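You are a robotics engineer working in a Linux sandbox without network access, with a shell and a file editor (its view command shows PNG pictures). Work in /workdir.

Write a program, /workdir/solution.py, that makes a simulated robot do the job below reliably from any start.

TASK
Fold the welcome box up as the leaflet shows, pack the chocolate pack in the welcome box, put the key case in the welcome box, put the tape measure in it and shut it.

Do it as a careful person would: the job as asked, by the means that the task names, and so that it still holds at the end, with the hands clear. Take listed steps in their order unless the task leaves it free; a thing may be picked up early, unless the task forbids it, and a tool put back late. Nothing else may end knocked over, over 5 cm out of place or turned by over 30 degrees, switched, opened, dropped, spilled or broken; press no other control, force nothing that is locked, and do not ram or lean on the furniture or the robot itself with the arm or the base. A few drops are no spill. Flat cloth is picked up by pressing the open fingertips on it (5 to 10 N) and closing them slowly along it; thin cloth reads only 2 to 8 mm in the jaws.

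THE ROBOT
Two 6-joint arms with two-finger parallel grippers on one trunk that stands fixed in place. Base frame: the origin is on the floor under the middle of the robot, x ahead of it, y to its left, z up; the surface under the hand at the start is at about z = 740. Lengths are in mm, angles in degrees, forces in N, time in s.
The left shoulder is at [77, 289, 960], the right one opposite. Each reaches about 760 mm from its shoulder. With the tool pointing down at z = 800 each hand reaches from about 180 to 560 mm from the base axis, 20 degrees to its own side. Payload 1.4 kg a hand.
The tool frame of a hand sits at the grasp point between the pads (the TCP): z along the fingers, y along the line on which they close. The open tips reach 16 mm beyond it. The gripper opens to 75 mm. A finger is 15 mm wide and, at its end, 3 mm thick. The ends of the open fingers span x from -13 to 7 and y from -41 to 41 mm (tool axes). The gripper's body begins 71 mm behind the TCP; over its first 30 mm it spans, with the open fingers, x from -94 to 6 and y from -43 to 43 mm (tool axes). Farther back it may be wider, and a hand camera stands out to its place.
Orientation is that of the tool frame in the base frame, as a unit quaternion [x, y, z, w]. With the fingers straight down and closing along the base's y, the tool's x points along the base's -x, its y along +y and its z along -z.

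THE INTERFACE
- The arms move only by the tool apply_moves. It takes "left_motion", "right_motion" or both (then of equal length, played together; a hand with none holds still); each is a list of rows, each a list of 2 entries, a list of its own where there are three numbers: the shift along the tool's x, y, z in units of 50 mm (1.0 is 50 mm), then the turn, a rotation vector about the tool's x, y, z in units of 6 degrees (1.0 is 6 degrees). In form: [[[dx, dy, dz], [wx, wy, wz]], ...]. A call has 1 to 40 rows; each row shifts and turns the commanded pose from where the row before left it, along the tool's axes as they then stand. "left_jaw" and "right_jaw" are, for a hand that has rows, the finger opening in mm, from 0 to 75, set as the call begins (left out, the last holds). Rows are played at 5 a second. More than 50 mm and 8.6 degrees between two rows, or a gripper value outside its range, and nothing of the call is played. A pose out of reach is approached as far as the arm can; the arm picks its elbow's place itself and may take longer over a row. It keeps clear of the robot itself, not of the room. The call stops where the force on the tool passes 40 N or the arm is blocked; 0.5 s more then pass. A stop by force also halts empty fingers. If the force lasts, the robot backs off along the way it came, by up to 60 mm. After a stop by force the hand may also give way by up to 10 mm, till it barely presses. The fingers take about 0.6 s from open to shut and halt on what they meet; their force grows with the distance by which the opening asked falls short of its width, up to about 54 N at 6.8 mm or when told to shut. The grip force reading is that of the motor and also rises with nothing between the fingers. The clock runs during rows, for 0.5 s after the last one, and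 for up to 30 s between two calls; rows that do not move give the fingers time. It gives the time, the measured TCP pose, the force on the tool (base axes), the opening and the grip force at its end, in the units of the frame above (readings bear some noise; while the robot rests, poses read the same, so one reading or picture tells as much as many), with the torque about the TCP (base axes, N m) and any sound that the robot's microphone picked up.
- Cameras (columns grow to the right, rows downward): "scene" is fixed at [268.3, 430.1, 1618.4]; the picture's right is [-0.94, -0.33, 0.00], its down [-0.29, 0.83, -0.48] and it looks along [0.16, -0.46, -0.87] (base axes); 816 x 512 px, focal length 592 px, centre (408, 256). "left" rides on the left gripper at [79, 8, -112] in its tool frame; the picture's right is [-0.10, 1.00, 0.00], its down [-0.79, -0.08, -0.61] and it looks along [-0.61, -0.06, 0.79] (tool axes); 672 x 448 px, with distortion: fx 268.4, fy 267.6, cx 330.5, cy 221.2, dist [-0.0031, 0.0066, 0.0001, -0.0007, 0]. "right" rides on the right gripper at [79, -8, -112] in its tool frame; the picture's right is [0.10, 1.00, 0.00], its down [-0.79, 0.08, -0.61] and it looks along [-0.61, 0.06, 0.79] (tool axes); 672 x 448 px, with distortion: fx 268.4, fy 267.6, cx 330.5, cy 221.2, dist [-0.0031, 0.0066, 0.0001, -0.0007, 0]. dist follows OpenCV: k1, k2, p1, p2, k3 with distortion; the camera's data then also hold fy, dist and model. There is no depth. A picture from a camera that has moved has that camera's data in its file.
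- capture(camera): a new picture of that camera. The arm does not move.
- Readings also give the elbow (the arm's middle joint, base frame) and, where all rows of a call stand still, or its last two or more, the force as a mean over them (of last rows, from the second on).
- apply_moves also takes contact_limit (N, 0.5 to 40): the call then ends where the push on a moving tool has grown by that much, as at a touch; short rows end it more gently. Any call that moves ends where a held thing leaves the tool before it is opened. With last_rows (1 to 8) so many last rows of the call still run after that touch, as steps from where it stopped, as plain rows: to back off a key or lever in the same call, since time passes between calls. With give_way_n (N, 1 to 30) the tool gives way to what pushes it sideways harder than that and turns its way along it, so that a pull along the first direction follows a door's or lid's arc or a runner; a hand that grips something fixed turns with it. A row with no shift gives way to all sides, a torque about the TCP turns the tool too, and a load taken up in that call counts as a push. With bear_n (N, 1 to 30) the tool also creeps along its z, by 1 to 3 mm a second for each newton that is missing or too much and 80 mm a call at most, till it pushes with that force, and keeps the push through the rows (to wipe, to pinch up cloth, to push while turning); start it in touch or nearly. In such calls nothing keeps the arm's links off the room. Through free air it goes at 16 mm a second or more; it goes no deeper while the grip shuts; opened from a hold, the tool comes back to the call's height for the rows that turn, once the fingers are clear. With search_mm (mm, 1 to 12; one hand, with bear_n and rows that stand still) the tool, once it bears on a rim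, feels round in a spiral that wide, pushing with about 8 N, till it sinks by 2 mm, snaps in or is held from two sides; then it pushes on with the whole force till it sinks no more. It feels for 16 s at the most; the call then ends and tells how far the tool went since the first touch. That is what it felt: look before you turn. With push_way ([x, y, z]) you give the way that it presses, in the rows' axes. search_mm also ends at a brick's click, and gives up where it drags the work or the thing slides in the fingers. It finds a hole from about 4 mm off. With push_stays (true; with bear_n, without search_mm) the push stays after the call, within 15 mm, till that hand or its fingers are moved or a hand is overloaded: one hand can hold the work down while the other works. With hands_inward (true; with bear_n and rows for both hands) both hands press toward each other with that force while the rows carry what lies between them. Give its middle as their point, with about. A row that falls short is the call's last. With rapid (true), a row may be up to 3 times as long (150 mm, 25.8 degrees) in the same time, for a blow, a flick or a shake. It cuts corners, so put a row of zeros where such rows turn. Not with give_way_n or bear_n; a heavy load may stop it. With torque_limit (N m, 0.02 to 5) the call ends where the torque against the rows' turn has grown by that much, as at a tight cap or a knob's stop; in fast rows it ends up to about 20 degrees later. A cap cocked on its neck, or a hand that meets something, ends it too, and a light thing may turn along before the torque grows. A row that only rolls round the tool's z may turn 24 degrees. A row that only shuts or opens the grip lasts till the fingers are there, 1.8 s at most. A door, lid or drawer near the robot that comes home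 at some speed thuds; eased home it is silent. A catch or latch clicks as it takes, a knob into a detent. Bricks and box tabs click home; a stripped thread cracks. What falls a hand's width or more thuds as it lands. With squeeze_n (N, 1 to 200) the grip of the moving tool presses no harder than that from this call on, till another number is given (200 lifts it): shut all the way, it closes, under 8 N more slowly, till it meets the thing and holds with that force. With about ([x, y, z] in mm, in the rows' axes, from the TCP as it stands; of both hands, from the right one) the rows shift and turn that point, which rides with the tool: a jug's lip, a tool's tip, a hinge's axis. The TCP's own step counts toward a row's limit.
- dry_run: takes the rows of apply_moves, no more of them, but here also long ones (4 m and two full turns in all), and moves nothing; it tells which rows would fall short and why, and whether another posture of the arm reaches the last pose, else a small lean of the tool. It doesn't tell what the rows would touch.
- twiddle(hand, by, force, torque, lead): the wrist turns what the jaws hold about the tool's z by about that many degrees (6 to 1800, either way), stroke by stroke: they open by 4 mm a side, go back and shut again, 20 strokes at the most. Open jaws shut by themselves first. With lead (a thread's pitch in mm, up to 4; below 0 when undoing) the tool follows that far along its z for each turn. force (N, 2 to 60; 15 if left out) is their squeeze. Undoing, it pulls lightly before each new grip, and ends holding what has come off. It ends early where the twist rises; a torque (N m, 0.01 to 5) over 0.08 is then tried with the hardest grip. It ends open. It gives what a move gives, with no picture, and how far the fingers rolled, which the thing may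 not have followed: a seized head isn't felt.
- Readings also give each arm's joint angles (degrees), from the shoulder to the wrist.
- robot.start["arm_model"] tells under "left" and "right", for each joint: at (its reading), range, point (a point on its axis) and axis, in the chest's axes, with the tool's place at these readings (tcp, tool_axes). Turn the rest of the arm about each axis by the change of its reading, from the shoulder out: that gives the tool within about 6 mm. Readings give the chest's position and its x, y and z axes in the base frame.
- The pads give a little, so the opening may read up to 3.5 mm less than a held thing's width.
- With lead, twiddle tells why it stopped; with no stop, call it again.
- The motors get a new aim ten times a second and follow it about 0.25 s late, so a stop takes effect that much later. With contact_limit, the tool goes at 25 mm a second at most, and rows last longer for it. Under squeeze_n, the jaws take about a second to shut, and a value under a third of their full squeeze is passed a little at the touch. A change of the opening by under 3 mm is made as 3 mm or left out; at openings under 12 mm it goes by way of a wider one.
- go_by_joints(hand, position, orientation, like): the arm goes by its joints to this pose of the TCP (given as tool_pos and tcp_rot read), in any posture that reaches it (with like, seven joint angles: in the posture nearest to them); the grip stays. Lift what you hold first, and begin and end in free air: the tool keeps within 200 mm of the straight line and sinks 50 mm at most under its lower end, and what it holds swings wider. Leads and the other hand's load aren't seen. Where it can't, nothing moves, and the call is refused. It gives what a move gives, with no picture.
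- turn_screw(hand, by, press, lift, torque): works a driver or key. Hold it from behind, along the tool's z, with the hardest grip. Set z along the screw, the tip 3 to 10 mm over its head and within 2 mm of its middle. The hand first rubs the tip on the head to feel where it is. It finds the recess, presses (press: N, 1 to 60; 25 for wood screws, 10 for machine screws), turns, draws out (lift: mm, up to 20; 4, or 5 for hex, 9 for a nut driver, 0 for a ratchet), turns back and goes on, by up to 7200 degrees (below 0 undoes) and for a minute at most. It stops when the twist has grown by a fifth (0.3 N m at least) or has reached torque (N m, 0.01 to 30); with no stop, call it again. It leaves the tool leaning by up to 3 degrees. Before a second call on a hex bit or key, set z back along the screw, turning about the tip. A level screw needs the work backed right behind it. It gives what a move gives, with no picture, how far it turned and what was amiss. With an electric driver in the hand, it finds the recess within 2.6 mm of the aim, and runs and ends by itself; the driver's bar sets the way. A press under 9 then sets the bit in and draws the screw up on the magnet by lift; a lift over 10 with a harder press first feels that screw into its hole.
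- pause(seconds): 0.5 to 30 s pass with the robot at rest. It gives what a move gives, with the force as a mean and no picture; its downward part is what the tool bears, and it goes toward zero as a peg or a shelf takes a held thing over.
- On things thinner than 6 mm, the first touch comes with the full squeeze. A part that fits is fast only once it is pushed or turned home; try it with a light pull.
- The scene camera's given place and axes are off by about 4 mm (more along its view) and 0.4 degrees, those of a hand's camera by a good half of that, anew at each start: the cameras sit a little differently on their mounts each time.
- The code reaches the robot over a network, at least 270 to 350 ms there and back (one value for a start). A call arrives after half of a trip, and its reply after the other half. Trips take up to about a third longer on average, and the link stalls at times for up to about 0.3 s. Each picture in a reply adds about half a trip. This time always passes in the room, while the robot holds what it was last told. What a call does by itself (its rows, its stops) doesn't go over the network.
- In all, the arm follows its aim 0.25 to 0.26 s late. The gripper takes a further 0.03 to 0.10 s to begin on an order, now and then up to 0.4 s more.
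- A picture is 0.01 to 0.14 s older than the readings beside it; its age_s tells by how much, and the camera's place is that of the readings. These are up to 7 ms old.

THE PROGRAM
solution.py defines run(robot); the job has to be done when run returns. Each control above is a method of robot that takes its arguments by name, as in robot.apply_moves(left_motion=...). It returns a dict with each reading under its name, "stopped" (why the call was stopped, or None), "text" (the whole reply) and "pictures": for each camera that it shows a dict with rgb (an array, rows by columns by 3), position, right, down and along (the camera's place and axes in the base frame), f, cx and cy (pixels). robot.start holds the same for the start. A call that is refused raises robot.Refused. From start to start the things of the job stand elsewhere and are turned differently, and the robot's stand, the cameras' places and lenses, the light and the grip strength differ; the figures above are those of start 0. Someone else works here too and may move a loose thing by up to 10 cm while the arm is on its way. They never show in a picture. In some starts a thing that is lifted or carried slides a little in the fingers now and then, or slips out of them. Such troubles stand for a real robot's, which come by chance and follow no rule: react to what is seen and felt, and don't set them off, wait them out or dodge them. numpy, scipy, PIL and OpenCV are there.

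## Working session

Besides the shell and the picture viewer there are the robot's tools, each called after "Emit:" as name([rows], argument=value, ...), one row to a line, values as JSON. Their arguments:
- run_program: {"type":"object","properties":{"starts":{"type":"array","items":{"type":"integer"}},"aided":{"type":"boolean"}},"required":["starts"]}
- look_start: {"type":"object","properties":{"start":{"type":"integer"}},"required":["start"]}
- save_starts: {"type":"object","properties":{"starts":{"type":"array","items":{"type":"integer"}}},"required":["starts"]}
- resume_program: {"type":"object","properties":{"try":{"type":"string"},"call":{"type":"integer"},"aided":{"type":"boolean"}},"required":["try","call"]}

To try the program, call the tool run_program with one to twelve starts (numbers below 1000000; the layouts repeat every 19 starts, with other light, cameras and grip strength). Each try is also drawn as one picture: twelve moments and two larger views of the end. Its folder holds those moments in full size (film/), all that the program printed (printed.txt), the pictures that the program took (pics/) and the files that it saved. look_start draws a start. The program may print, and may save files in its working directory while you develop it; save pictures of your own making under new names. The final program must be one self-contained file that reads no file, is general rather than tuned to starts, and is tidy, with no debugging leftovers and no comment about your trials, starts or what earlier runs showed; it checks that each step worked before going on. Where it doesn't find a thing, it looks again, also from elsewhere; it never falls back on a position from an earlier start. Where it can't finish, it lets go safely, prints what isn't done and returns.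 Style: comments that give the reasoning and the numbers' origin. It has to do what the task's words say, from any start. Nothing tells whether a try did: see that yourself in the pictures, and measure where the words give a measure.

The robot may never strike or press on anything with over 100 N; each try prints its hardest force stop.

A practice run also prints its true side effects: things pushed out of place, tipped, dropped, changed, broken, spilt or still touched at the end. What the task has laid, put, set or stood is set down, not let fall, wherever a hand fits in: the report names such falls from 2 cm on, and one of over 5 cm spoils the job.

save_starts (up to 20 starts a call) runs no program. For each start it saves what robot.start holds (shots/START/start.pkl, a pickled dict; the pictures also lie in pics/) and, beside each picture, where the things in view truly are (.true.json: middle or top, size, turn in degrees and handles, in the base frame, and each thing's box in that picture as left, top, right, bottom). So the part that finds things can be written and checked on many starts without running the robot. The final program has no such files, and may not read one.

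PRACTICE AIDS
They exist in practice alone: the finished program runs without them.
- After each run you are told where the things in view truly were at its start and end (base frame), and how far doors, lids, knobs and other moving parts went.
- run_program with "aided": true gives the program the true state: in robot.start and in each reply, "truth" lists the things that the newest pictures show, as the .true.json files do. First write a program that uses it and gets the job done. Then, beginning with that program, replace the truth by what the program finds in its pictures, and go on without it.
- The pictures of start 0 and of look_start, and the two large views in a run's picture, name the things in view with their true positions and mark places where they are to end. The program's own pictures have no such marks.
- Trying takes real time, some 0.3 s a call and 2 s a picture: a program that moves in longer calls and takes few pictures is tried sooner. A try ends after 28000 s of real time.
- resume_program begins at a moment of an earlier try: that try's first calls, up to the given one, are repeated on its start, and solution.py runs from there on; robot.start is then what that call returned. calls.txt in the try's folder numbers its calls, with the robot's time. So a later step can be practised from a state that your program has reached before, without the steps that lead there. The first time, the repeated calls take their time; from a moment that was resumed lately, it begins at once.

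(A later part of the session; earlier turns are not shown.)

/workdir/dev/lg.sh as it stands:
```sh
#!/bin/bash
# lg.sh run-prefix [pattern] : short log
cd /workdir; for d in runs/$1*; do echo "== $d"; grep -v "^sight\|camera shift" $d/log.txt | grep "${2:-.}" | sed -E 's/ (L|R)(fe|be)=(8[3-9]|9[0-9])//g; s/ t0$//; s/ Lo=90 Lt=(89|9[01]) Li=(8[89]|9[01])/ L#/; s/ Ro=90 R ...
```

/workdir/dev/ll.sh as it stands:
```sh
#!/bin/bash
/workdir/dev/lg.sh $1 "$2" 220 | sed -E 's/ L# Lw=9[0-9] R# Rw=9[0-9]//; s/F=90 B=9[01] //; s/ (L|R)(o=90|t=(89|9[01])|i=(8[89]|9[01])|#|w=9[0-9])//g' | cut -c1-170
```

Emit:
resume_program(try="080_start7", call=478, aided=true)

```text
start 7: the program ran to its end; ended at 1095 s after 20 calls; force stops 0; side effects: none; picture: runs/089_start7/film.png
truly, at the start (base frame, mm): welcome box middle [355.0, -33.0, 741.0], turned -95.0 degrees; chocolate pack middle [352.0, -375.0, 748.0], turned -70.0 degrees; welcome box inside top [359.0, -33.0, 743.0], turned -95.0 degrees; key case middle [415.0, 371.0, 748.0], turned -99.0 degrees; tape measure middle [477.0, 241.0, 748.0], turned -164.0 degrees; welcome box right outer wall middle [342.0, -170.0, 741.0], turned to -0.0 degrees (shut 90.0, open 0.0); welcome box right front ear middle [251.0, -150.0, 741.0], turned to -0.0 degrees (shut 90.0, open 0.0); welcome box right wall top middle [338.0, -208.0, 741.0], turned to 0.0 degrees (shut 90.0, open 0.0); welcome box right inner wall middle [335.0, -245.0, 741.0], turned to 0.0 degrees (shut 90.0, open 0.0); welcome box front wall middle [262.0, -24.0, 741.0], turned to 0.0 degrees (shut 90.0, open 0.0); welcome box right back ear middle [435.0, -167.0, 741.0], turned to 0.0 degrees (shut 90.0, open 0.0); welcome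 box left front ear middle [275.0, 101.0, 741.0], turned to -0.0 degrees (shut 90.0, open 0.0); welcome box back wall middle [448.0, -42.0, 741.0], turned to -0.0 degrees (shut 90.0, open 0.0); welcome box left inner wall middle [374.0, 179.0, 741.0], turned to 0.0 degrees (shut 90.0, open 0.0); welcome box left wall top middle [371.0, 142.0, 741.0], turned to 0.0 degrees (shut 90.0, open 0.0); welcome box left outer wall middle [367.0, 104.0, 741.0], turned to -0.0 degrees (shut 90.0, open 0.0)
truly, at the end (base frame, mm): welcome box middle [412.0, 6.0, 741.0], turned -90.0 degrees; welcome box left wall top middle [412.0, 106.0, 811.0], turned to 90.4 degrees (shut 90.0, open 0.0); welcome box right wall top middle [412.0, -95.0, 811.0], turned to 90.3 degrees (shut 90.0, open 0.0); welcome box left outer wall middle [412.0, 109.0, 776.0], turned to 89.6 degrees (shut 90.0, open 0.0); welcome box right outer wall middle [412.0, -98.0, 776.0], turned to 89.6 degrees (shut 90.0, open 0.0); welcome box left inner wall middle [412.0, 102.0, 776.0], turned to 89.0 degrees (shut 90.0, open 0.0); welcome box right lid wing middle [414.0, -84.0, 783.0], turned to 94.7 degrees (shut 90.0, open 0.0); welcome box right inner wall middle [412.0, -91.0, 777.0], turned to 89.1 degrees (shut 90.0, open 0.0); welcome box lid middle [412.0, 6.0, 808.0], turned to 91.2 degrees (shut 90.0, open 0.0); welcome box front wall middle [353.0, 5.0, 776.0], turned to 89.3 degrees (shut 90.0, open 0.0); welcome box back wall middle [470.0, 6.0, 776.0], turned to 91.1 degrees (shut 90.0, open 0.0)
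truly, parts that move: welcome box right outer wall turns from 90 (shut) to 0 (open) degrees: -0 at the start, -0 to 89.6 on the way, 89.6 at the end; welcome box right front ear turns from 90 (shut) to 0 (open) degrees: -0 at the start, -0 to -0 on the way, -0 at the end; welcome box right wall top turns from 90 (shut) to 0 (open) degrees: 0 at the start, 0 to 90.3 on the way, 90.3 at the end; welcome box right inner wall turns from 90 (shut) to 0 (open) degrees: 0 at the start, 0 to 89.1 on the way, 89.1 at the end; welcome box front wall turns from 90 (shut) to 0 (open) degrees: 0 at the start, 0 to 89.9 on the way, 89.3 at the end; welcome box right back ear turns from 90 (shut) to 0 (open) degrees: 0 at the start, 0 to 89.5 on the way, 89.5 at the end; welcome box left front ear turns from 90 (shut) to 0 (open) degrees: -0 at the start, -0 to 89.5 on the way, 89.5 at the end; welcome box back wall turns from 90 (shut) to 0 (open) degrees: -0 at the start, -0 to 91.1 on the way, 91.1 at the end
```

```bash
cd /workdir && dev/ll.sh 089 | head -14
```

```text
== runs/089_start7
>> shutting the lid
in l=53 t=103 r=33 off=1 | rear d=49 off=1 | tilt 1  F(3.0,-0.5,-5.2) R(-2.1,-0.2,0.2) box (0,1,-1)
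50 l=58 t=112 r=35 off=2 | rear d=48 off=1 | tilt 10  F(1.8,1.3,-2.6) R(-2.0,0.1,-0.5) box (0,2,-2)
56 l=62 t=110 r=34 off=2 | rear d=46 off=2 | tilt 16  F(2.9,-0.8,-4.2) R(-1.4,0.3,-0.6) box (0,2,-2)
62 l=67 t=108 r=34 off=2 | rear d=45 off=2 | tilt 21  F(4.1,-2.0,-5.2) R(-1.4,0.3,-0.6) box (0,2,-2)
open l=64 t=105 r=43 off=5 | rear d=46 off=-0 | tilt 21  F(2.5,-4.2,-8.9) R(0.4,0.5,-0.9) box (-12,6,0)
open l=71 t=103 r=27 off=20 | rear d=50 off=0 | tilt 8  F(-1.4,0.4,-1.9) R(0.4,0.5,-0.9) box (-12,6,0)
flap [    0. -3622. -6670. -9171.] [-12.   0.  -6.]
#490 down L (-48,8,78) d(4,8,-6) F(-0.5,-0.5,-1.7) | F=89 B=91 lid=91 tuck=88 box 412,6 y0
#494 left L (-51,2,156) d(1,1,3) F(0.1,-0.9,-1.0) | F=89 B=91 lid=91 tuck=88 box 412,6 y0
#497 seen 2v q0.94 err (1.8,-0.8,0.2)  | F=89 lid=91 tuck=88 box 412,6 y0
end F=89 lid=91 tuck=88 box 412,6 y0 t0 t 1094.5
```

```bash
cd /workdir; wc -l dev/p/*.py dev/stub.py; cat dev/build.sh; cat dev/stub.py; ls runs | tail -20
```

```text
    95 dev/p/10_geom.py
   122 dev/p/20_arm.py
    76 dev/p/30_blank.py
   126 dev/p/40_vision.py
    29 dev/p/45_fingers.py
   236 dev/p/47_fit.py
    75 dev/p/48_things.py
   306 dev/p/50_rig.py
   110 dev/p/55_frames.py
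    66 dev/p/60_survey.py
    80 dev/p/70_slide.py
   114 dev/p/75_across.py
   264 dev/p/80_walls.py
   342 dev/p/85_items.py
   253 dev/p/90_lid.py
   175 dev/p/99_run.py
    52 dev/stub.py
  2521 total
#!/bin/bash
# build.sh experiment.py [checkpoint.pkl ...]
cd /workdir
cat dev/p/*.py dev/dbg.py $1 > solution.py; shift
if [ -n "$1" ]; then echo "CKPT = []" >> solution.py; for c in "$@"; do echo "CKPT.append('$(base64 -w0 $c)')" >> solution.py; done; fi
python3 -m py_compile solution.py

_NAMES = {'front wall': 'front', 'back wall': 'back', 'lid': 'lid', 'tuck flap': 'tuck'}
for _s in HANDS:
    for _a, _b in (('front ear', 'front ear'), ('back ear', 'back ear'), ('outer wall', 'outer'), ('wall top', 'top'), ('inner wall', 'inner'), ('lid wing', 'wing')): _NAMES[_s + ' ' + _a] = _s + ' ' + _b
def known(rig, name): return rig.robot.known.get(name)
def true_place(rig):
    b = known(rig, 'welcome box'); return np.array([*b['centre'][:2], (b['yaw'] + 90 + 180) % 360 - 180])
def gauge(rig):
    if rig.robot.known: rig.gauge = rig.belief.box() @ inv(box_at(true_place(rig))); log('gauge', place_of(rig.belief.box()) - true_place(rig))
def dump(rig, kind, views, **more):
    d = dict(kind=kind, n=rig.robot.n, gauge=getattr(rig, 'gauge', None), known=dict(rig.robot.known), fresh=dict(rig.robot.fresh), angles=dict(rig.angles), place=place_of(rig.belief.box()),
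             seen=dict(rig.seen), clicks=dict(rig.clicks), cov=rig.belief.cov[-3:, -3:].copy(), camera=dict(rig.camera), widths={h: rig.width(h) for h in HANDS}, tools={h: rig.where(h) for h in HANDS}, packed=list(rig.packed),
             pictures=[(v.picture.name, {**{k: x for k, x in v.picture.raw.items() if k != 'rgb'}, 'png': cv2.imencode('.png', v.picture.raw['rgb'])[1]}, v.camera) for v in views], **more)
    pickle.dump(d, open('d%03d_%s.pkl' % (rig.robot.n, kind), 'wb'))
_init = Picture.__init__
def _keep(self, name, data):
    _init(self, name, data); self.raw = data
Picture.__init__ = _keep
def inspected(rig, fit, views):
    dump(rig, 'box', views); a = fit.angles(fit.state); s = '#%d seen %dv q%.2f%s' % (rig.robot.n, len(views), fit.share, '' if fit.sound else '?')
    if rig.robot.known:
        p = fit.state[:3] - place_of(rig.gauge @ box_at(true_place(rig))); p[2] = (p[2] + 90) % 180 - 90
        e = {_ABB[k]: a[v] - known(rig, 'welcome box ' + k)['now'] for k, v in _NAMES.items() if rig.robot.fresh.get('welcome box ' + k, -99) >= rig.robot.n - 2 * len(views) - 1}
        log(s, 'err', vec(p, 1), ' '.join('%s%+d' % (k, round(x)) for k, x in e.items() if abs(x) > 3), '|', truth(rig))
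    else: log(s, vec(fit.state[:3]), ' '.join('%s=%d' % (_ABB[k], round(a[v])) for k, v in _NAMES.items() if abs(a[v]) > 2))
def noted(rig, view, name, place, fit, least):
    t = known(rig, name); e = ''
    if place is None or fit < 0.45: return
    if t and hasattr(rig, 'gauge'):
        e = place - place_of(rig.gauge @ box_at([*t['centre'][:2], t['yaw']])); m = 90 if name[0] == 't' else 180; e[2] = (e[2] + m / 2) % m - m / 2
    if least != 0.75 or len(e) and fit >= least and abs(e).max() > 8: log('   #%d %s %s fit %.2f at %s err %s' % (rig.robot.n, view.picture.name, name, fit, vec(place), vec(e)))
def inside_truth(rig, name):
    t = known(rig, name)
    return '' if not t else 'true %s yaw %d tilt %s' % (vec(carry(inv(box_at(true_place(rig))), t['centre'])), t['yaw'] - true_place(rig)[2], t.get('tilt'))
def mark(rig, what):
    checkpoint(rig, '%03d' % rig.robot.n)
def run(robot):
    rig = restore(robot) if 'CKPT' in globals() else Rig(Counting(robot))
    try: job(rig)
    except (GiveUp, Snag) as e: log('GAVE UP', repr(e)); print('gave up', e)
    except Exception: log(traceback.format_exc()); raise
    log('end', truth(rig), 't', rig.reply['time_s'])
def peek(rig, kind): dump(rig, kind, [rig.view('right'), rig.view('left'), rig.view('scene')])
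def probe(rig, label, opening):
    if not rig.robot.known: return state(rig, label)
    a = {k: known(rig, 'welcome box ' + k)['now'] for k in ('lid', 'tuck flap', 'back wall')}
    l, t = a['lid'] + a['back wall'] - 90, a['tuck flap']
    B = rig.gauge @ box_at(true_place(rig)); T = inv(B) @ rig.where('left')
    tips = carry(T, [[5.5, s * opening / 2, 15.5] for s in (1, -1)]); tips = tips[np.argsort(tips[:, 0])]
    f = carry(inv(tuck_frame(l, t)), tips[0]); r = carry(inv(lid_frame(l)), tips[1]); F = B[:3, :3].T @ rig.load('left'); G = tuck_frame(l, t)[:3, :3].T @ F
    d = tips[1] - tips[0]
    log('%s l=%.0f t=%.0f r=%.0f off=%.0f | rear d=%.0f off=%.0f | tilt %.0f  F%s R%s box %s' % (label, l, t, f[2], f[0], LID - r[2], r[0], np.degrees(np.arctan2(d[2], d[0])), vec(F, 1), vec(B[:3, :3].T @ rig.load('right'), 1), vec(place_of(B) - place_of(rig.belief.box()))))
076_start0
077_start1
077_start11
077_start16
077_start4
078_start4
079_start16
080_start16
080_start4
080_start6
080_start7
081_start7
082_start7
083_start7
084_start7
085_start7
086_start7
087_start7
088_start7
089_start7
```

```bash
cd /workdir; cat dev/p/85_items.py dev/p/99_run.py
```

```text
# ---------------------------------------------------------------- the things to be packed

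def item_outline(name, place):
    return item_corners(name, place)[:, :2]


def note_items(rig, view, least):
    """Note where a view shows things on the table whose outline fits at least so well. Gives their names."""
    seen = set()
    for name in ITEMS:
        if name not in (*rig.packed, *rig.askew):
            place, fit = locate_item(view.picture, view.camera, name)
            if fit >= least:
                rig.items[name] = place
                seen.add(name)
            noted(rig, view, name, place, fit, least)  # dev
    return seen


# Tips, yaw and pitch from which a hand looks over the far, the near and the outer part of its half of the table.
OVERVIEWS = [((370, 300, 260), 0, 14), ((280, 300, 260), 0, 0), ((340, 450, 260), 20, 14), ((420, 220, 280), -10, 28)]


def find_items(rig, *names):
    """Look for things: from where the cameras are, then from one overview after another."""
    missing = set(names)
    hands = sorted(HANDS, key=lambda hand: -SIDE[hand] * sum(rig.items[name][1] for name in names if name in rig.items))
    for figures in (None, *OVERVIEWS):
        if figures:
            rig.travel({hand: rig.eased(hand, pose(TABLE * UP) @ sided(hand, *figures)) for hand in HANDS},
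                       jaws=dict.fromkeys(HANDS, 75), wait=1)
        for camera in (*hands, "scene") if figures else (hands[0], "scene"):
            # The best false match, on the leaflet's print, fits by 0.47; a thing in full view by 0.7 or more.
            missing -= note_items(rig, rig.view(camera), 0.62)
            if not missing:
                return
    raise GiveUp("finding the " + " and the ".join(sorted(missing)))


def stack_height(rig):
    return CARD + THICKNESS * len(rig.packed)


def glimpse(rig, views, name):
    """Where a thing shows in or against the box: its middle and its turn from the box's length, in the box's frame; or None."""
    B, level = rig.belief.box(), stack_height(rig) + THICKNESS / 2
    near = carry(B, [[u, v, z] for u in (-65, 65) for v in (-160, 160) for z in (0, 90)])
    # The middle is where the views' lines of sight meet. What only one view shows lies low, behind a wall.
    across, sums, turns = 1e-3 * np.diag(UP), 1e-3 * THICKNESS * UP, {}
    for view in views:
        picture, camera = view.picture, inv(B) @ view.camera
        colour = (item_evidence(picture, view.camera, name) > 0) & silhouette(picture, view.camera, near, picture.blue.shape)
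        colour = cv2.morphologyEx(colour.astype(np.uint8), cv2.MORPH_OPEN, np.ones((3, 3)))
        patches = cv2.findContours(colour, cv2.RETR_EXTERNAL, cv2.CHAIN_APPROX_NONE)[0]
        if not patches:
            continue
        eye, rays = camera[:3, 3], picture.rays(max(patches, key=cv2.contourArea)[:, 0]) @ camera[:3, :3].T
        middle, size, angle = cv2.minAreaRect((eye[:2] + rays[:, :2] * (level - eye[2]) / rays[:, 2:]).astype(np.float32))
        log('   patch', vec(middle), vec(size), round(angle))  # dev
        if np.prod(size) > 0.2 * np.prod(ITEMS[name][:2]):
            line = unit([*middle, level] - eye)
            aside = np.eye(3) - np.outer(line, line)
            across, sums, turns[np.prod(size)] = across + aside, sums + aside @ eye, (angle + 45) % 90 - 45
    return (np.linalg.solve(across, sums), turns[max(turns)]) if turns else None


def check_packed(rig, name, room):
    """Look whether the thing lies flat in the box and clear of where the lid's flaps will go; if not, where it is."""
    rig.askew.clear()
    sight = glimpse(rig, inspect(rig, ABOVE)[:2], name)
    log('inside', name, sight, inside_truth(rig, name))  # dev
    if sight is None or abs(sight[0][0]) > HALF_DEPTH or abs(sight[0][1]) > 160:
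        return find_items(rig, name)
    u, v, z = sight[0]
    if abs(v) > HALF_WIDTH:     # it leans on the wall or lies close to it
        rig.items[name] = np.r_[carry(rig.belief.box(), sight[0])[:2], place_of(rig.belief.box())[2] + 90 + sight[1]]
        return
    rig.items.pop(name, None)
    # The wings go down 87 mm from the middle. A thing that is still not well placed after two more tries is left as it is.
    if abs(v) + ITEMS[name][0] / 2 < 78 and u > -15 and z < stack_height(rig) + THICKNESS + 4 or room.put_right[name] > 1:
        rig.packed.append(name)
    else:
        rig.askew[name] = sight


def grip_at(point, yaw, pitch):
    return resting(point, attitude(yaw, pitch))


def off_shelf(T):
    """How far camera, gripper and wrist stay from the shelf that bears the arms, which reaches x = 160 and z = 919."""
    points = carry(T, [[79, 0, -112], [-94, 0, -86], [0, 0, -150], [0, 0, -230]])
    return (np.hypot(np.maximum(points[:, 0] - 160, 0), np.maximum(points[:, 2] - 919, 0)) - [30, 25, 55, 55]).min()


def choose_grip(rig, name, place, failed):
    """The hand, yaw and pitch that take the thing across its width with the least lean; None if it is out of reach."""
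    length, width = ITEMS[name][:2]
    hand = "left" if place[1] > rig.belief.box()[1, 3] else "right"
    poses = panel_poses(rig.angles)
    points, _, owners = edge_points(PANELS, 15, True)
    card = carry(rig.belief.box(), [carry(poses[owner], point) for point, owner in zip(points, owners)])
    best = (-np.inf, None)
    for pitch in (0, 10, 20, 30, 40):
        for yaw in (place[2] + np.arange(0, 360, 90 if length == width else 180) + 180) % 360 - 180:
            low, high = (grip_at([*place[:2], TABLE + z], yaw, pitch) for z in (3, 60))
            room = min(rig.posture(hand, low)[1], rig.posture(hand, high)[1], off_shelf(low) / 2, 16)
            # The corners of the gripper's body and the camera have to stay off the box.
            body = carry(low, [[x, y, -70] for x in (-94, -45, 6) for y in (-60, 60)] + [[90, 0, -115]])
            clear = min(np.linalg.norm(body[:, None] - card, axis=2).min(), 35)
            again = sum((abs(yaw - y) < 30) * (1 + (pitch == p)) for _, y, p in failed)
            worth = room - abs(pitch - 10) / 10 + clear / 4 - 5 * again
            if room > 3 and worth > best[0]:
                best = (worth, (hand, yaw, pitch))
    return best[1]


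def rake(rig, name, spot):
    """Pull a thing that lies too far out toward the shoulder, and a little toward `spot`, with the half open fingers.

    They are set down behind it or, where the arm ends short of that, on it. Leaning by 48 degrees the hand reaches 680 mm;
    any flatter and its camera would touch the table."""
    place = rig.items[name]
    hand = "left" if place[1] > rig.belief.box()[1, 3] else "right"
    out = place[:2] - rig.arms[hand].points[0][:2]
    distance, yaw = np.linalg.norm(out), np.degrees(np.arctan2(out[1], out[0]))
    frame = box_at([*place[:2], yaw])
    corners = carry(inv(frame), item_corners(name, place))
    rim = np.linspace(corners, np.roll(corners, 1, axis=0), 20).reshape(-1, 3)
    behind, side = min(((rim[abs(rim[:, 1] - side) < 20, 0].max(), side) for side in (0, -14, 14)), key=lambda b: b[0] + abs(b[1]) / 2)
    first, last = min(behind + 28, 678 - distance), min(445 - distance, -40) + 30
    drift = np.clip(carry(inv(frame), [*spot, 0])[1], 0.3 * (last - first), 0.3 * (first - last))

    def at(x, y, z):
        return grip_at(carry(frame, [x, y, z]), yaw, np.clip((distance + x - 470) / 4, 25, 48))

    rig.travel({hand: [rig.eased(hand, at(-20, side, 130)), rig.eased(hand, at(first, side, 40), 3)]}, jaws={hand: 26})
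    rig.move({hand: at(first, side, 2)}, 60, push={hand: -2 * UP})
    state(rig, 'rake', [hand])  # dev
    rig.move({hand: [at(x, y, 2) for x, y in np.linspace([first, side], [last, drift], 5)[1:]]}, 70)
    state(rig, 'raked', [hand])  # dev
    rig.move({hand: [at(last + 10, drift, 8), at(last + 14, drift, 60)]}, push={hand: np.zeros((2, 3))})
    rig.travel({hand: rig.eased(hand, at(last - 30, drift, 150))})


def pick(rig, name, room):
    """Take a thing and lift it by 3 cm. Gives the hand and its pitch."""
    for _ in range(6):
        before = rig.items[name]
        grip = choose_grip(rig, name, before, room.failed[name])
        if grip is None:
            rake(rig, name, room.spot(name))
            find_items(rig, name)
            continue
        hand, yaw, pitch = grip
        hover = grip_at([*before[:2], TABLE + 60], yaw, pitch)
        far = np.linalg.norm(gap(rig.goal[hand], hover)[:3]) > 40 or np.linalg.norm(gap(rig.goal[hand], hover)[3:]) > 30
        rig.travel({hand: [rig.eased(hand, pose(60 * UP) @ hover)] * int(far) + [hover]}, jaws={hand: 75}, wait=1)
        # The thing may have been moved meanwhile, so it only counts as found when it is seen from right above.
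        if name not in note_items(rig, rig.view(hand), 0.72):
            rig.travel({hand: rig.eased(hand, pose(120 * UP) @ hover)})
            find_items(rig, name)
            continue
        place, step = rig.items[name], 90 if ITEMS[name][0] == ITEMS[name][1] else 180
        yaw += (place[2] - yaw + step / 2) % step - step / 2
        if np.linalg.norm(place[:2] - before[:2]) < 20 and abs(yaw - grip[1]) < 15:
            break
    else:
        raise Snag(f"the {name} could not be reached")
    room.failed[name].append(grip)
    rig.move({hand: grip_at([*place[:2], TABLE + 26], yaw, pitch)})
    rig.settle(hand, within=1.2)
    rig.move({hand: grip_at([*place[:2], TABLE + 3], yaw, pitch)}, 60)
    take_up(rig, hand, name, 27)
    room.failed[name].clear()
    return hand, pitch


def take_up(rig, hand, name, rise):
    width, squeeze = ITEMS[name][1:3]
    rig.move({hand: rig.goal[hand]}, jaws={hand: 0}, wait=12, squeeze_n=squeeze)
    state(rig, 'grip %.1f %.1f' % (rig.width(hand), rig.reply[hand + '_grip_force']), [hand])  # dev
    if abs(rig.width(hand) - width + 1) > 5:
        raise Snag(f"the fingers missed the {name}")
    rig.move({hand: pose(rise * UP) @ rig.goal[hand]}, 80, holding=True)
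    check_held(rig, hand, name)


def check_held(rig, hand, name):
    if rig.width(hand) < ITEMS[name][1] - 7:
        raise Snag(f"the {name} slipped out of the fingers")


def set_down(rig, hand, name, T, rise):
    """Lower the held thing from just above T until it lies, let it go and rise."""
    rig.settle(hand, within=1.2)
    check_held(rig, hand, name)
    rig.move({hand: pose(-2 * UP) @ T}, 30)
    state(rig, 'down', [hand])  # dev
    rig.move({}, jaws={hand: ITEMS[name][1] + 9}, wait=3)
    rig.move({hand: [pose(20 * UP) @ T, rig.eased(hand, pose(rise * UP) @ T)]}, squeeze_n=200)


class Workspace:
    """Where the box is folded, and a map of the table that tells how far each place is from all that is yet to be swept."""

    CELL, CORNER = 4.0, np.array([0.0, -800.0])

    def __init__(self, rig):
        self.rig, self.failed = rig, {name: [] for name in ITEMS}      # the grips that did not get a thing up
        self.put_right = dict.fromkeys(ITEMS, 0)                        # how often each has been taken again in the box
        x, _, yaw = place_of(rig.belief.box())
        # The arms fold best about 400 mm ahead; a blank that lies farther out is a sign of a table that begins farther out.
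        ahead, self.nearest = max(400.0, x - 45), max(300.0, x - 70)
        self.turned, self.home = np.array([ahead, 0, 90 if yaw > 0 else -90]), np.array([ahead + 5, 0, 0])

    def swept(self):
        """Outlines of what the card and the fingers that lift its flaps will still cover of the table."""
        def drawn(place, lines):
            return [carry(box_at(place), [[*p[:2], 0] for p in line])[:, :2] for line in lines]

        rig, here = self.rig, place_of(self.rig.belief.box())
        outlines = [drawn(place, [[(-70, -115), (70, -115), (70, 115), (-70, 115)]])[0] for place in (here, self.home)]
        if rig.angles["front"] < 40:
            outlines += drawn(self.turned, [[(300, -45), (365, -45), (365, 45), (300, 45)]])
            for place in swing_places(here, self.turned):
                outlines += drawn(place, [line for *_, line in PANELS.values()])
            here = self.turned
        for hand in HANDS:
            if rig.angles[hand + " outer"] < 35:
                outlines += drawn(self.home, [[(u, v * SIDE[hand]) for u, v in ((-45, 0), (45, 0), (45, 305), (-45, 305))]])
                for place in np.linspace(here, self.home, 10):
                    outlines += drawn(place, [PANELS[f"{hand} {panel}"][3] for panel in ("outer", "top", "inner")])
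        return outlines

    def distances(self, outlines):
        free = np.ones((250, 400), np.uint8)
        for outline in outlines:
            cv2.fillConvexPoly(free, cv2.convexHull(np.round((outline - self.CORNER) / self.CELL).astype(np.int32)[:, ::-1].copy()), 0)
        return self.CELL * cv2.distanceTransform(free, cv2.DIST_L2, 5)

    def in_the_way(self, margin):
        room = self.distances(self.swept())
        return [name for name, place in self.rig.items.items()
                if (room[self.distances([item_outline(name, place)]) == 0] < margin).any()]

    def spot(self, name):
        """The nearest place that is clear for this thing and within easy reach."""
        place = self.rig.items[name]
        others = [item_outline(other, p) for other, p in self.rig.items.items() if other != name]
        x, y = self.CELL * np.mgrid[:250, :400] + self.CORNER[:, None, None]
        room = np.minimum(self.distances(self.swept()), self.distances(others) - 12) - np.hypot(*ITEMS[name][:2]) / 2
        reach = np.hypot(x - 60, y - 300 * np.sign(place[1] - self.rig.belief.box()[1, 3]))
        lack = np.maximum(22 - room, 0) + np.maximum(reach - 450, 0) + np.maximum(self.nearest - x, 0)
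        best = np.unravel_index((np.hypot(x - place[0], y - place[1]) + 20 * lack).argmin(), x.shape)
        return np.array([x[best], y[best]])


TURNING = 270.0     # how far to the side of the box's middle a hand can turn all the way round


def bring(rig, hand, name, stops, T, rise):
    """Carry a thing by way of `stops` and set it down at T. After a snag it is put back rather than let fall."""
    taken = pose(-27 * UP) @ rig.goal[hand]
    # Away from the shelf and the box first: in turning, the camera would meet the one and the gripper's body the other's wing.
    x, y = rig.tip(hand)[:2] - [0, rig.belief.box()[1, 3]]
    away = np.array([max(300 - x, 0), SIDE[hand] * max(TURNING - abs(y), 0) * (rig.angles["back"] > 45), 0])
    if abs(away).max() > 5:
        stops = [rig.eased(hand, pose(away) @ rig.goal[hand], 2)] + stops
    try:
        carry_level(rig, hand, stops)
        set_down(rig, hand, name, T, rise)
    except Snag:
        if abs(rig.width(hand) - ITEMS[name][1] + 1) < 5:
            up = max(TABLE + 96 - rig.tip(hand)[2], 0)
            carry_level(rig, hand, [pose(up * UP) @ rig.goal[hand], pose(93 * UP) @ taken, pose(10 * UP) @ taken])
            set_down(rig, hand, name, taken, 130)
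        raise


def set_aside(rig, name, room):
    """Move a thing out of the blank's way, carrying it low."""
    hand, pitch = pick(rig, name, room)
    spot = room.spot(name)
    yaw = np.degrees(np.arctan2(spot[1] - 300 * SIDE[hand], spot[0] - 60)) - 30 * SIDE[hand]
    T = grip_at([*spot, TABLE + 3], yaw, pitch)
    bring(rig, hand, name, [pose(27 * UP) @ T, pose(10 * UP) @ T], T, 130)
    rig.move({}, jaws={hand: 75}, wait=1)


def carry_level(rig, hand, stops):
    """Carry a thing by way of these poses; the hand only turns about the upright, and never through its blind side."""
    path, last = [], rig.goal[hand]
    for T in stops:
        was, now = [(np.degrees(np.arctan2(-P[0, 1], P[1, 1])) + 40 * SIDE[hand] + 180) % 360 for P in (last, T)]
        for t in (0.25, 0.5, 0.75, 1):
            path.append(rig.eased(hand, tip_at((1 - t) * carry(last, TIP) + t * carry(T, TIP),
                                               turn(t * (now - was) * UP) @ last[:3, :3]), 2))
        last = T
    rig.move({hand: path}, 130, holding=True)


def over_box(rig, hand, point, pitch, turned=0.0):
    return grip_at(carry(rig.belief.box(), point), place_of(rig.belief.box())[2] - 90 * SIDE[hand] + turned, pitch)


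def pack(rig, name, room):
    """Lay a thing along the middle of the box, on top of those that are in it."""
    if name in rig.askew:
        room.put_right[name] += 1
        return put_right(rig, name)
    hand, pitch = pick(rig, name, room)

    def over(v, z):
        return over_box(rig, hand, [4, v * SIDE[hand], z], pitch)

    # The thing is brought low to the box's side and lifted only there, so that it would not fall far.
    height = stack_height(rig) + 3
    stops = [over(TURNING, 32), over(200, 32), over(190, 96), over(0, 96), over(0, height + 14)]
    bring(rig, hand, name, stops, over(0, height), 105 - height)


def put_right(rig, name):
    """Take a thing that has fallen into the box by its middle and lay it where it belongs. One that leans turns flat as it is set down."""
    (u, v, z), turned = rig.askew[name]
    hand, height = "left" if v > 0 else "right", stack_height(rig) + 3
    low = height if abs(z - 5 - height) < 9 else max(z - 10, CARD + 3)

    def above(z):
        return over_box(rig, hand, [u, np.clip(v, -75, 75), z], 10, turned)

    # Opened any wider, the fingers' roots would not fit between the front and back walls.
    rig.travel({hand: above(130)}, jaws={hand: ITEMS[name][1] + 15})
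    rig.move({hand: above(low + 24)})
    rig.settle(hand, within=1.2)
    rig.move({hand: above(low)}, 60)
    rise = max(height - low, 0) + 10
    take_up(rig, hand, name, rise)
    rig.move({hand: over_box(rig, hand, [4, 0, low + rise], 10)}, 60)
    set_down(rig, hand, name, over_box(rig, hand, [4, 0, height], 10), 105 - height)


# ---------------------------------------------------------------- the job

WALL_UP, EAR_IN, WING_IN = 76, 76, 84     # least angles at which the next fold still clears these panels


def achieve(rig, what, done, step, first=None, look=inspect, tries=4):
    """Repeat a step until a look shows it done. `first` is what has to be seen to before each try."""
    for _ in range(tries):
        if done():
            return
        try:
            if first:
                first()
            log('>>', what)  # dev
            mark(rig, what)  # dev
            step()
            look(rig)
        except Snag as snag:
            print(f"{what}: {snag}; looking again")
            log('SNAG', snag)  # dev
            recover(rig, look)
    if not done():
        raise GiveUp(what)


def recover(rig, look):
    rig.belief.box_moved(15, 8)
    for _ in range(3):
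        try:
            back_off(rig)
            return look(rig)
        except Snag as snag:
            print(f"backing off: {snag}")
            log('SNAG AGAIN', snag)  # dev
    raise GiveUp("getting the hands clear")


def stands_at(rig, goal, shift, angle):
    miss = abs(place_of(rig.belief.box()) - goal)
    return miss[:2].max() < shift and miss[2] < angle


def clear_way(rig, room, margin=4):
    """Move aside whatever lies nearer than `margin` to where the card and the fingers are going."""
    for _ in range(len(ITEMS) + 2):
        name = next(iter(room.in_the_way(margin)), None)
        if name is None:
            return
        achieve(rig, f"moving the {name} aside", lambda: name not in room.in_the_way(margin), lambda: set_aside(rig, name, room),
                look=lambda rig: find_items(rig, name))
        if rig.angles["back"] > 20:
            inspect(rig)


def straighten(rig, room, shift=15, angle=5):
    """Bring the box to where both arms reach all its parts."""
    achieve(rig, "setting the box straight", lambda: stands_at(rig, room.home, shift, angle), lambda: shift_box(rig, room.home),
            lambda: clear_way(rig, room), tries=6)


def raise_walls(rig, room):
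    """Steps 1 and 2 of the leaflet. The hands work on these walls from the sides, so the blank is turned for them."""
    if rig.angles['left back ear'] > 50: return  # dev
    if rig.angles['back'] < 20:  # dev
        achieve(rig, "turning the blank", lambda: stands_at(rig, room.turned, 25, 8), lambda: swing_blank(rig, room.turned),
                lambda: clear_way(rig, room, 16))
    for wall, fold in (("back", fold_back), ("front", fold_front)):
        achieve(rig, f"folding the {wall} wall up", lambda: rig.angles[wall] >= WALL_UP, lambda: fold(rig), lambda: clear_way(rig, room))


def turn_in_ears(rig, room, hand, least=EAR_IN):
    """Step 3 of the leaflet."""
    achieve(rig, f"folding the {hand} ears in", lambda: min(rig.angles[f"{hand} {wall} ear"] for wall in ("front", "back")) >= least,
            lambda: fold_ears(rig, hand), lambda: straighten(rig, room, 18, 6))


def close_side(rig, room, hand):
    """Steps 4 and 5 of the leaflet."""
    def prepare():
        flat = rig.angles[hand + " outer"] < 20
        if flat:
            turn_in_ears(rig, room, hand, EAR_IN - 8)
        if not any(map(rig.locked, HANDS)):
            # The wing that is pinched stays a little bent, so it had better be the far one, unless this flap is in the way.
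            achieve(rig, "setting the walls upright", lambda: min(rig.angles["front"], rig.angles["back"]) >= 81,
                    lambda: square_walls(rig, OTHER[hand] if flat else hand), lambda: straighten(rig, room, 22, 8))
        straighten(rig, room, 18, 7)
        clear_way(rig, room)

    achieve(rig, f"rolling the {hand} side wall", lambda: rig.locked(hand), lambda: fold_side(rig, hand), prepare)


def fold_box(rig, room):
    raise_walls(rig, room)
    for hand in HANDS:
        if not rig.locked('left'):  # dev
            turn_in_ears(rig, room, hand)
    for hand in HANDS:
        close_side(rig, room, hand)
        # With one side locked the back wall stands firm, and the lid can be bent out of the hands' way.
        if not rig.packed:  # dev
            achieve(rig, "bending the lid back", lambda: rig.angles["lid"] < -10, lambda: open_lid(rig), lambda: straighten(rig, room, 22, 8))


def make_room(rig, room, name):
    """Slide the box away from a thing that has fallen against it. Straightening the box then moves that thing aside."""
    if name in rig.items:
        u, v, _ = carry(inv(rig.belief.box()), item_corners(name, rig.items[name])).T
        if abs(v).min() < 125 and u.min() < 70 and u.max() > -70:
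            shift_box(rig, place_of(rig.belief.box()) - [0, np.sign(v.mean()) * 85, 0])
            inspect(rig)
            find_items(rig, name)
    straighten(rig, room, 25, 10)


def pack_box(rig, room):
    for name in ITEMS:
        achieve(rig, f"packing the {name}", lambda: name in rig.packed, lambda: pack(rig, name, room),
                lambda: make_room(rig, room, name), lambda rig: check_packed(rig, name, room), tries=6)


def close_box(rig, room):
    """Steps 6 and 7 of the leaflet."""
    angles = rig.angles

    def wings():
        return min(angles[hand + " wing"] for hand in HANDS)

    def ready():
        straighten(rig, room)

    def fold_flaps():
        if angles["lid"] > 65:      # only the tuck flap, when it is inside, keeps the lid so far down
            return
        achieve(rig, "lifting the lid again", lambda: angles["lid"] < 14, lambda: lift_lid(rig))
        achieve(rig, "folding the wings in", lambda: wings() >= 35, lambda: swing_wings(rig), ready)
        achieve(rig, "squaring the wings", lambda: wings() >= WING_IN, lambda: clamp_wings(rig), ready)
        achieve(rig, "folding the tuck flap", lambda: angles["tuck"] >= TUCK_REST - 8, lambda: crease_tuck(rig), ready)
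        ready()

    # The pictures read a shut lid up to 4 degrees too low.
    achieve(rig, "shutting the lid", lambda: angles["lid"] >= 85.5, lambda: shut_lid(rig), fold_flaps, lambda rig: inspect(rig, LOW))


def job(rig):
    if not hasattr(rig, 'room'):  # dev
        survey(rig)
        rig.room = Workspace(rig)
        gauge(rig)  # dev
        find_items(rig, *ITEMS)
    room = rig.room
    fold_box(rig, room)
    pack_box(rig, room)
    close_box(rig, room)


def left_undone(rig):
    undone = [] if all(map(rig.locked, HANDS)) else ["the box is not folded up"]
    undone += [f"the {name} is not packed" for name in ITEMS if name not in rig.packed]
    return undone + ["the lid is not shut"]


def run(robot):
    rig = Rig(robot)
    try:
        job(rig)
        print("The box is folded, packed and shut.")
    except (GiveUp, Snag, robot.Refused) as trouble:
        print(f"Gave up ({trouble}): {'; '.join(left_undone(rig))}.")
        try:
            back_off(rig)
        except (Snag, robot.Refused) as trouble:
            print(f"The hands could not be drawn back ({trouble}).")
```

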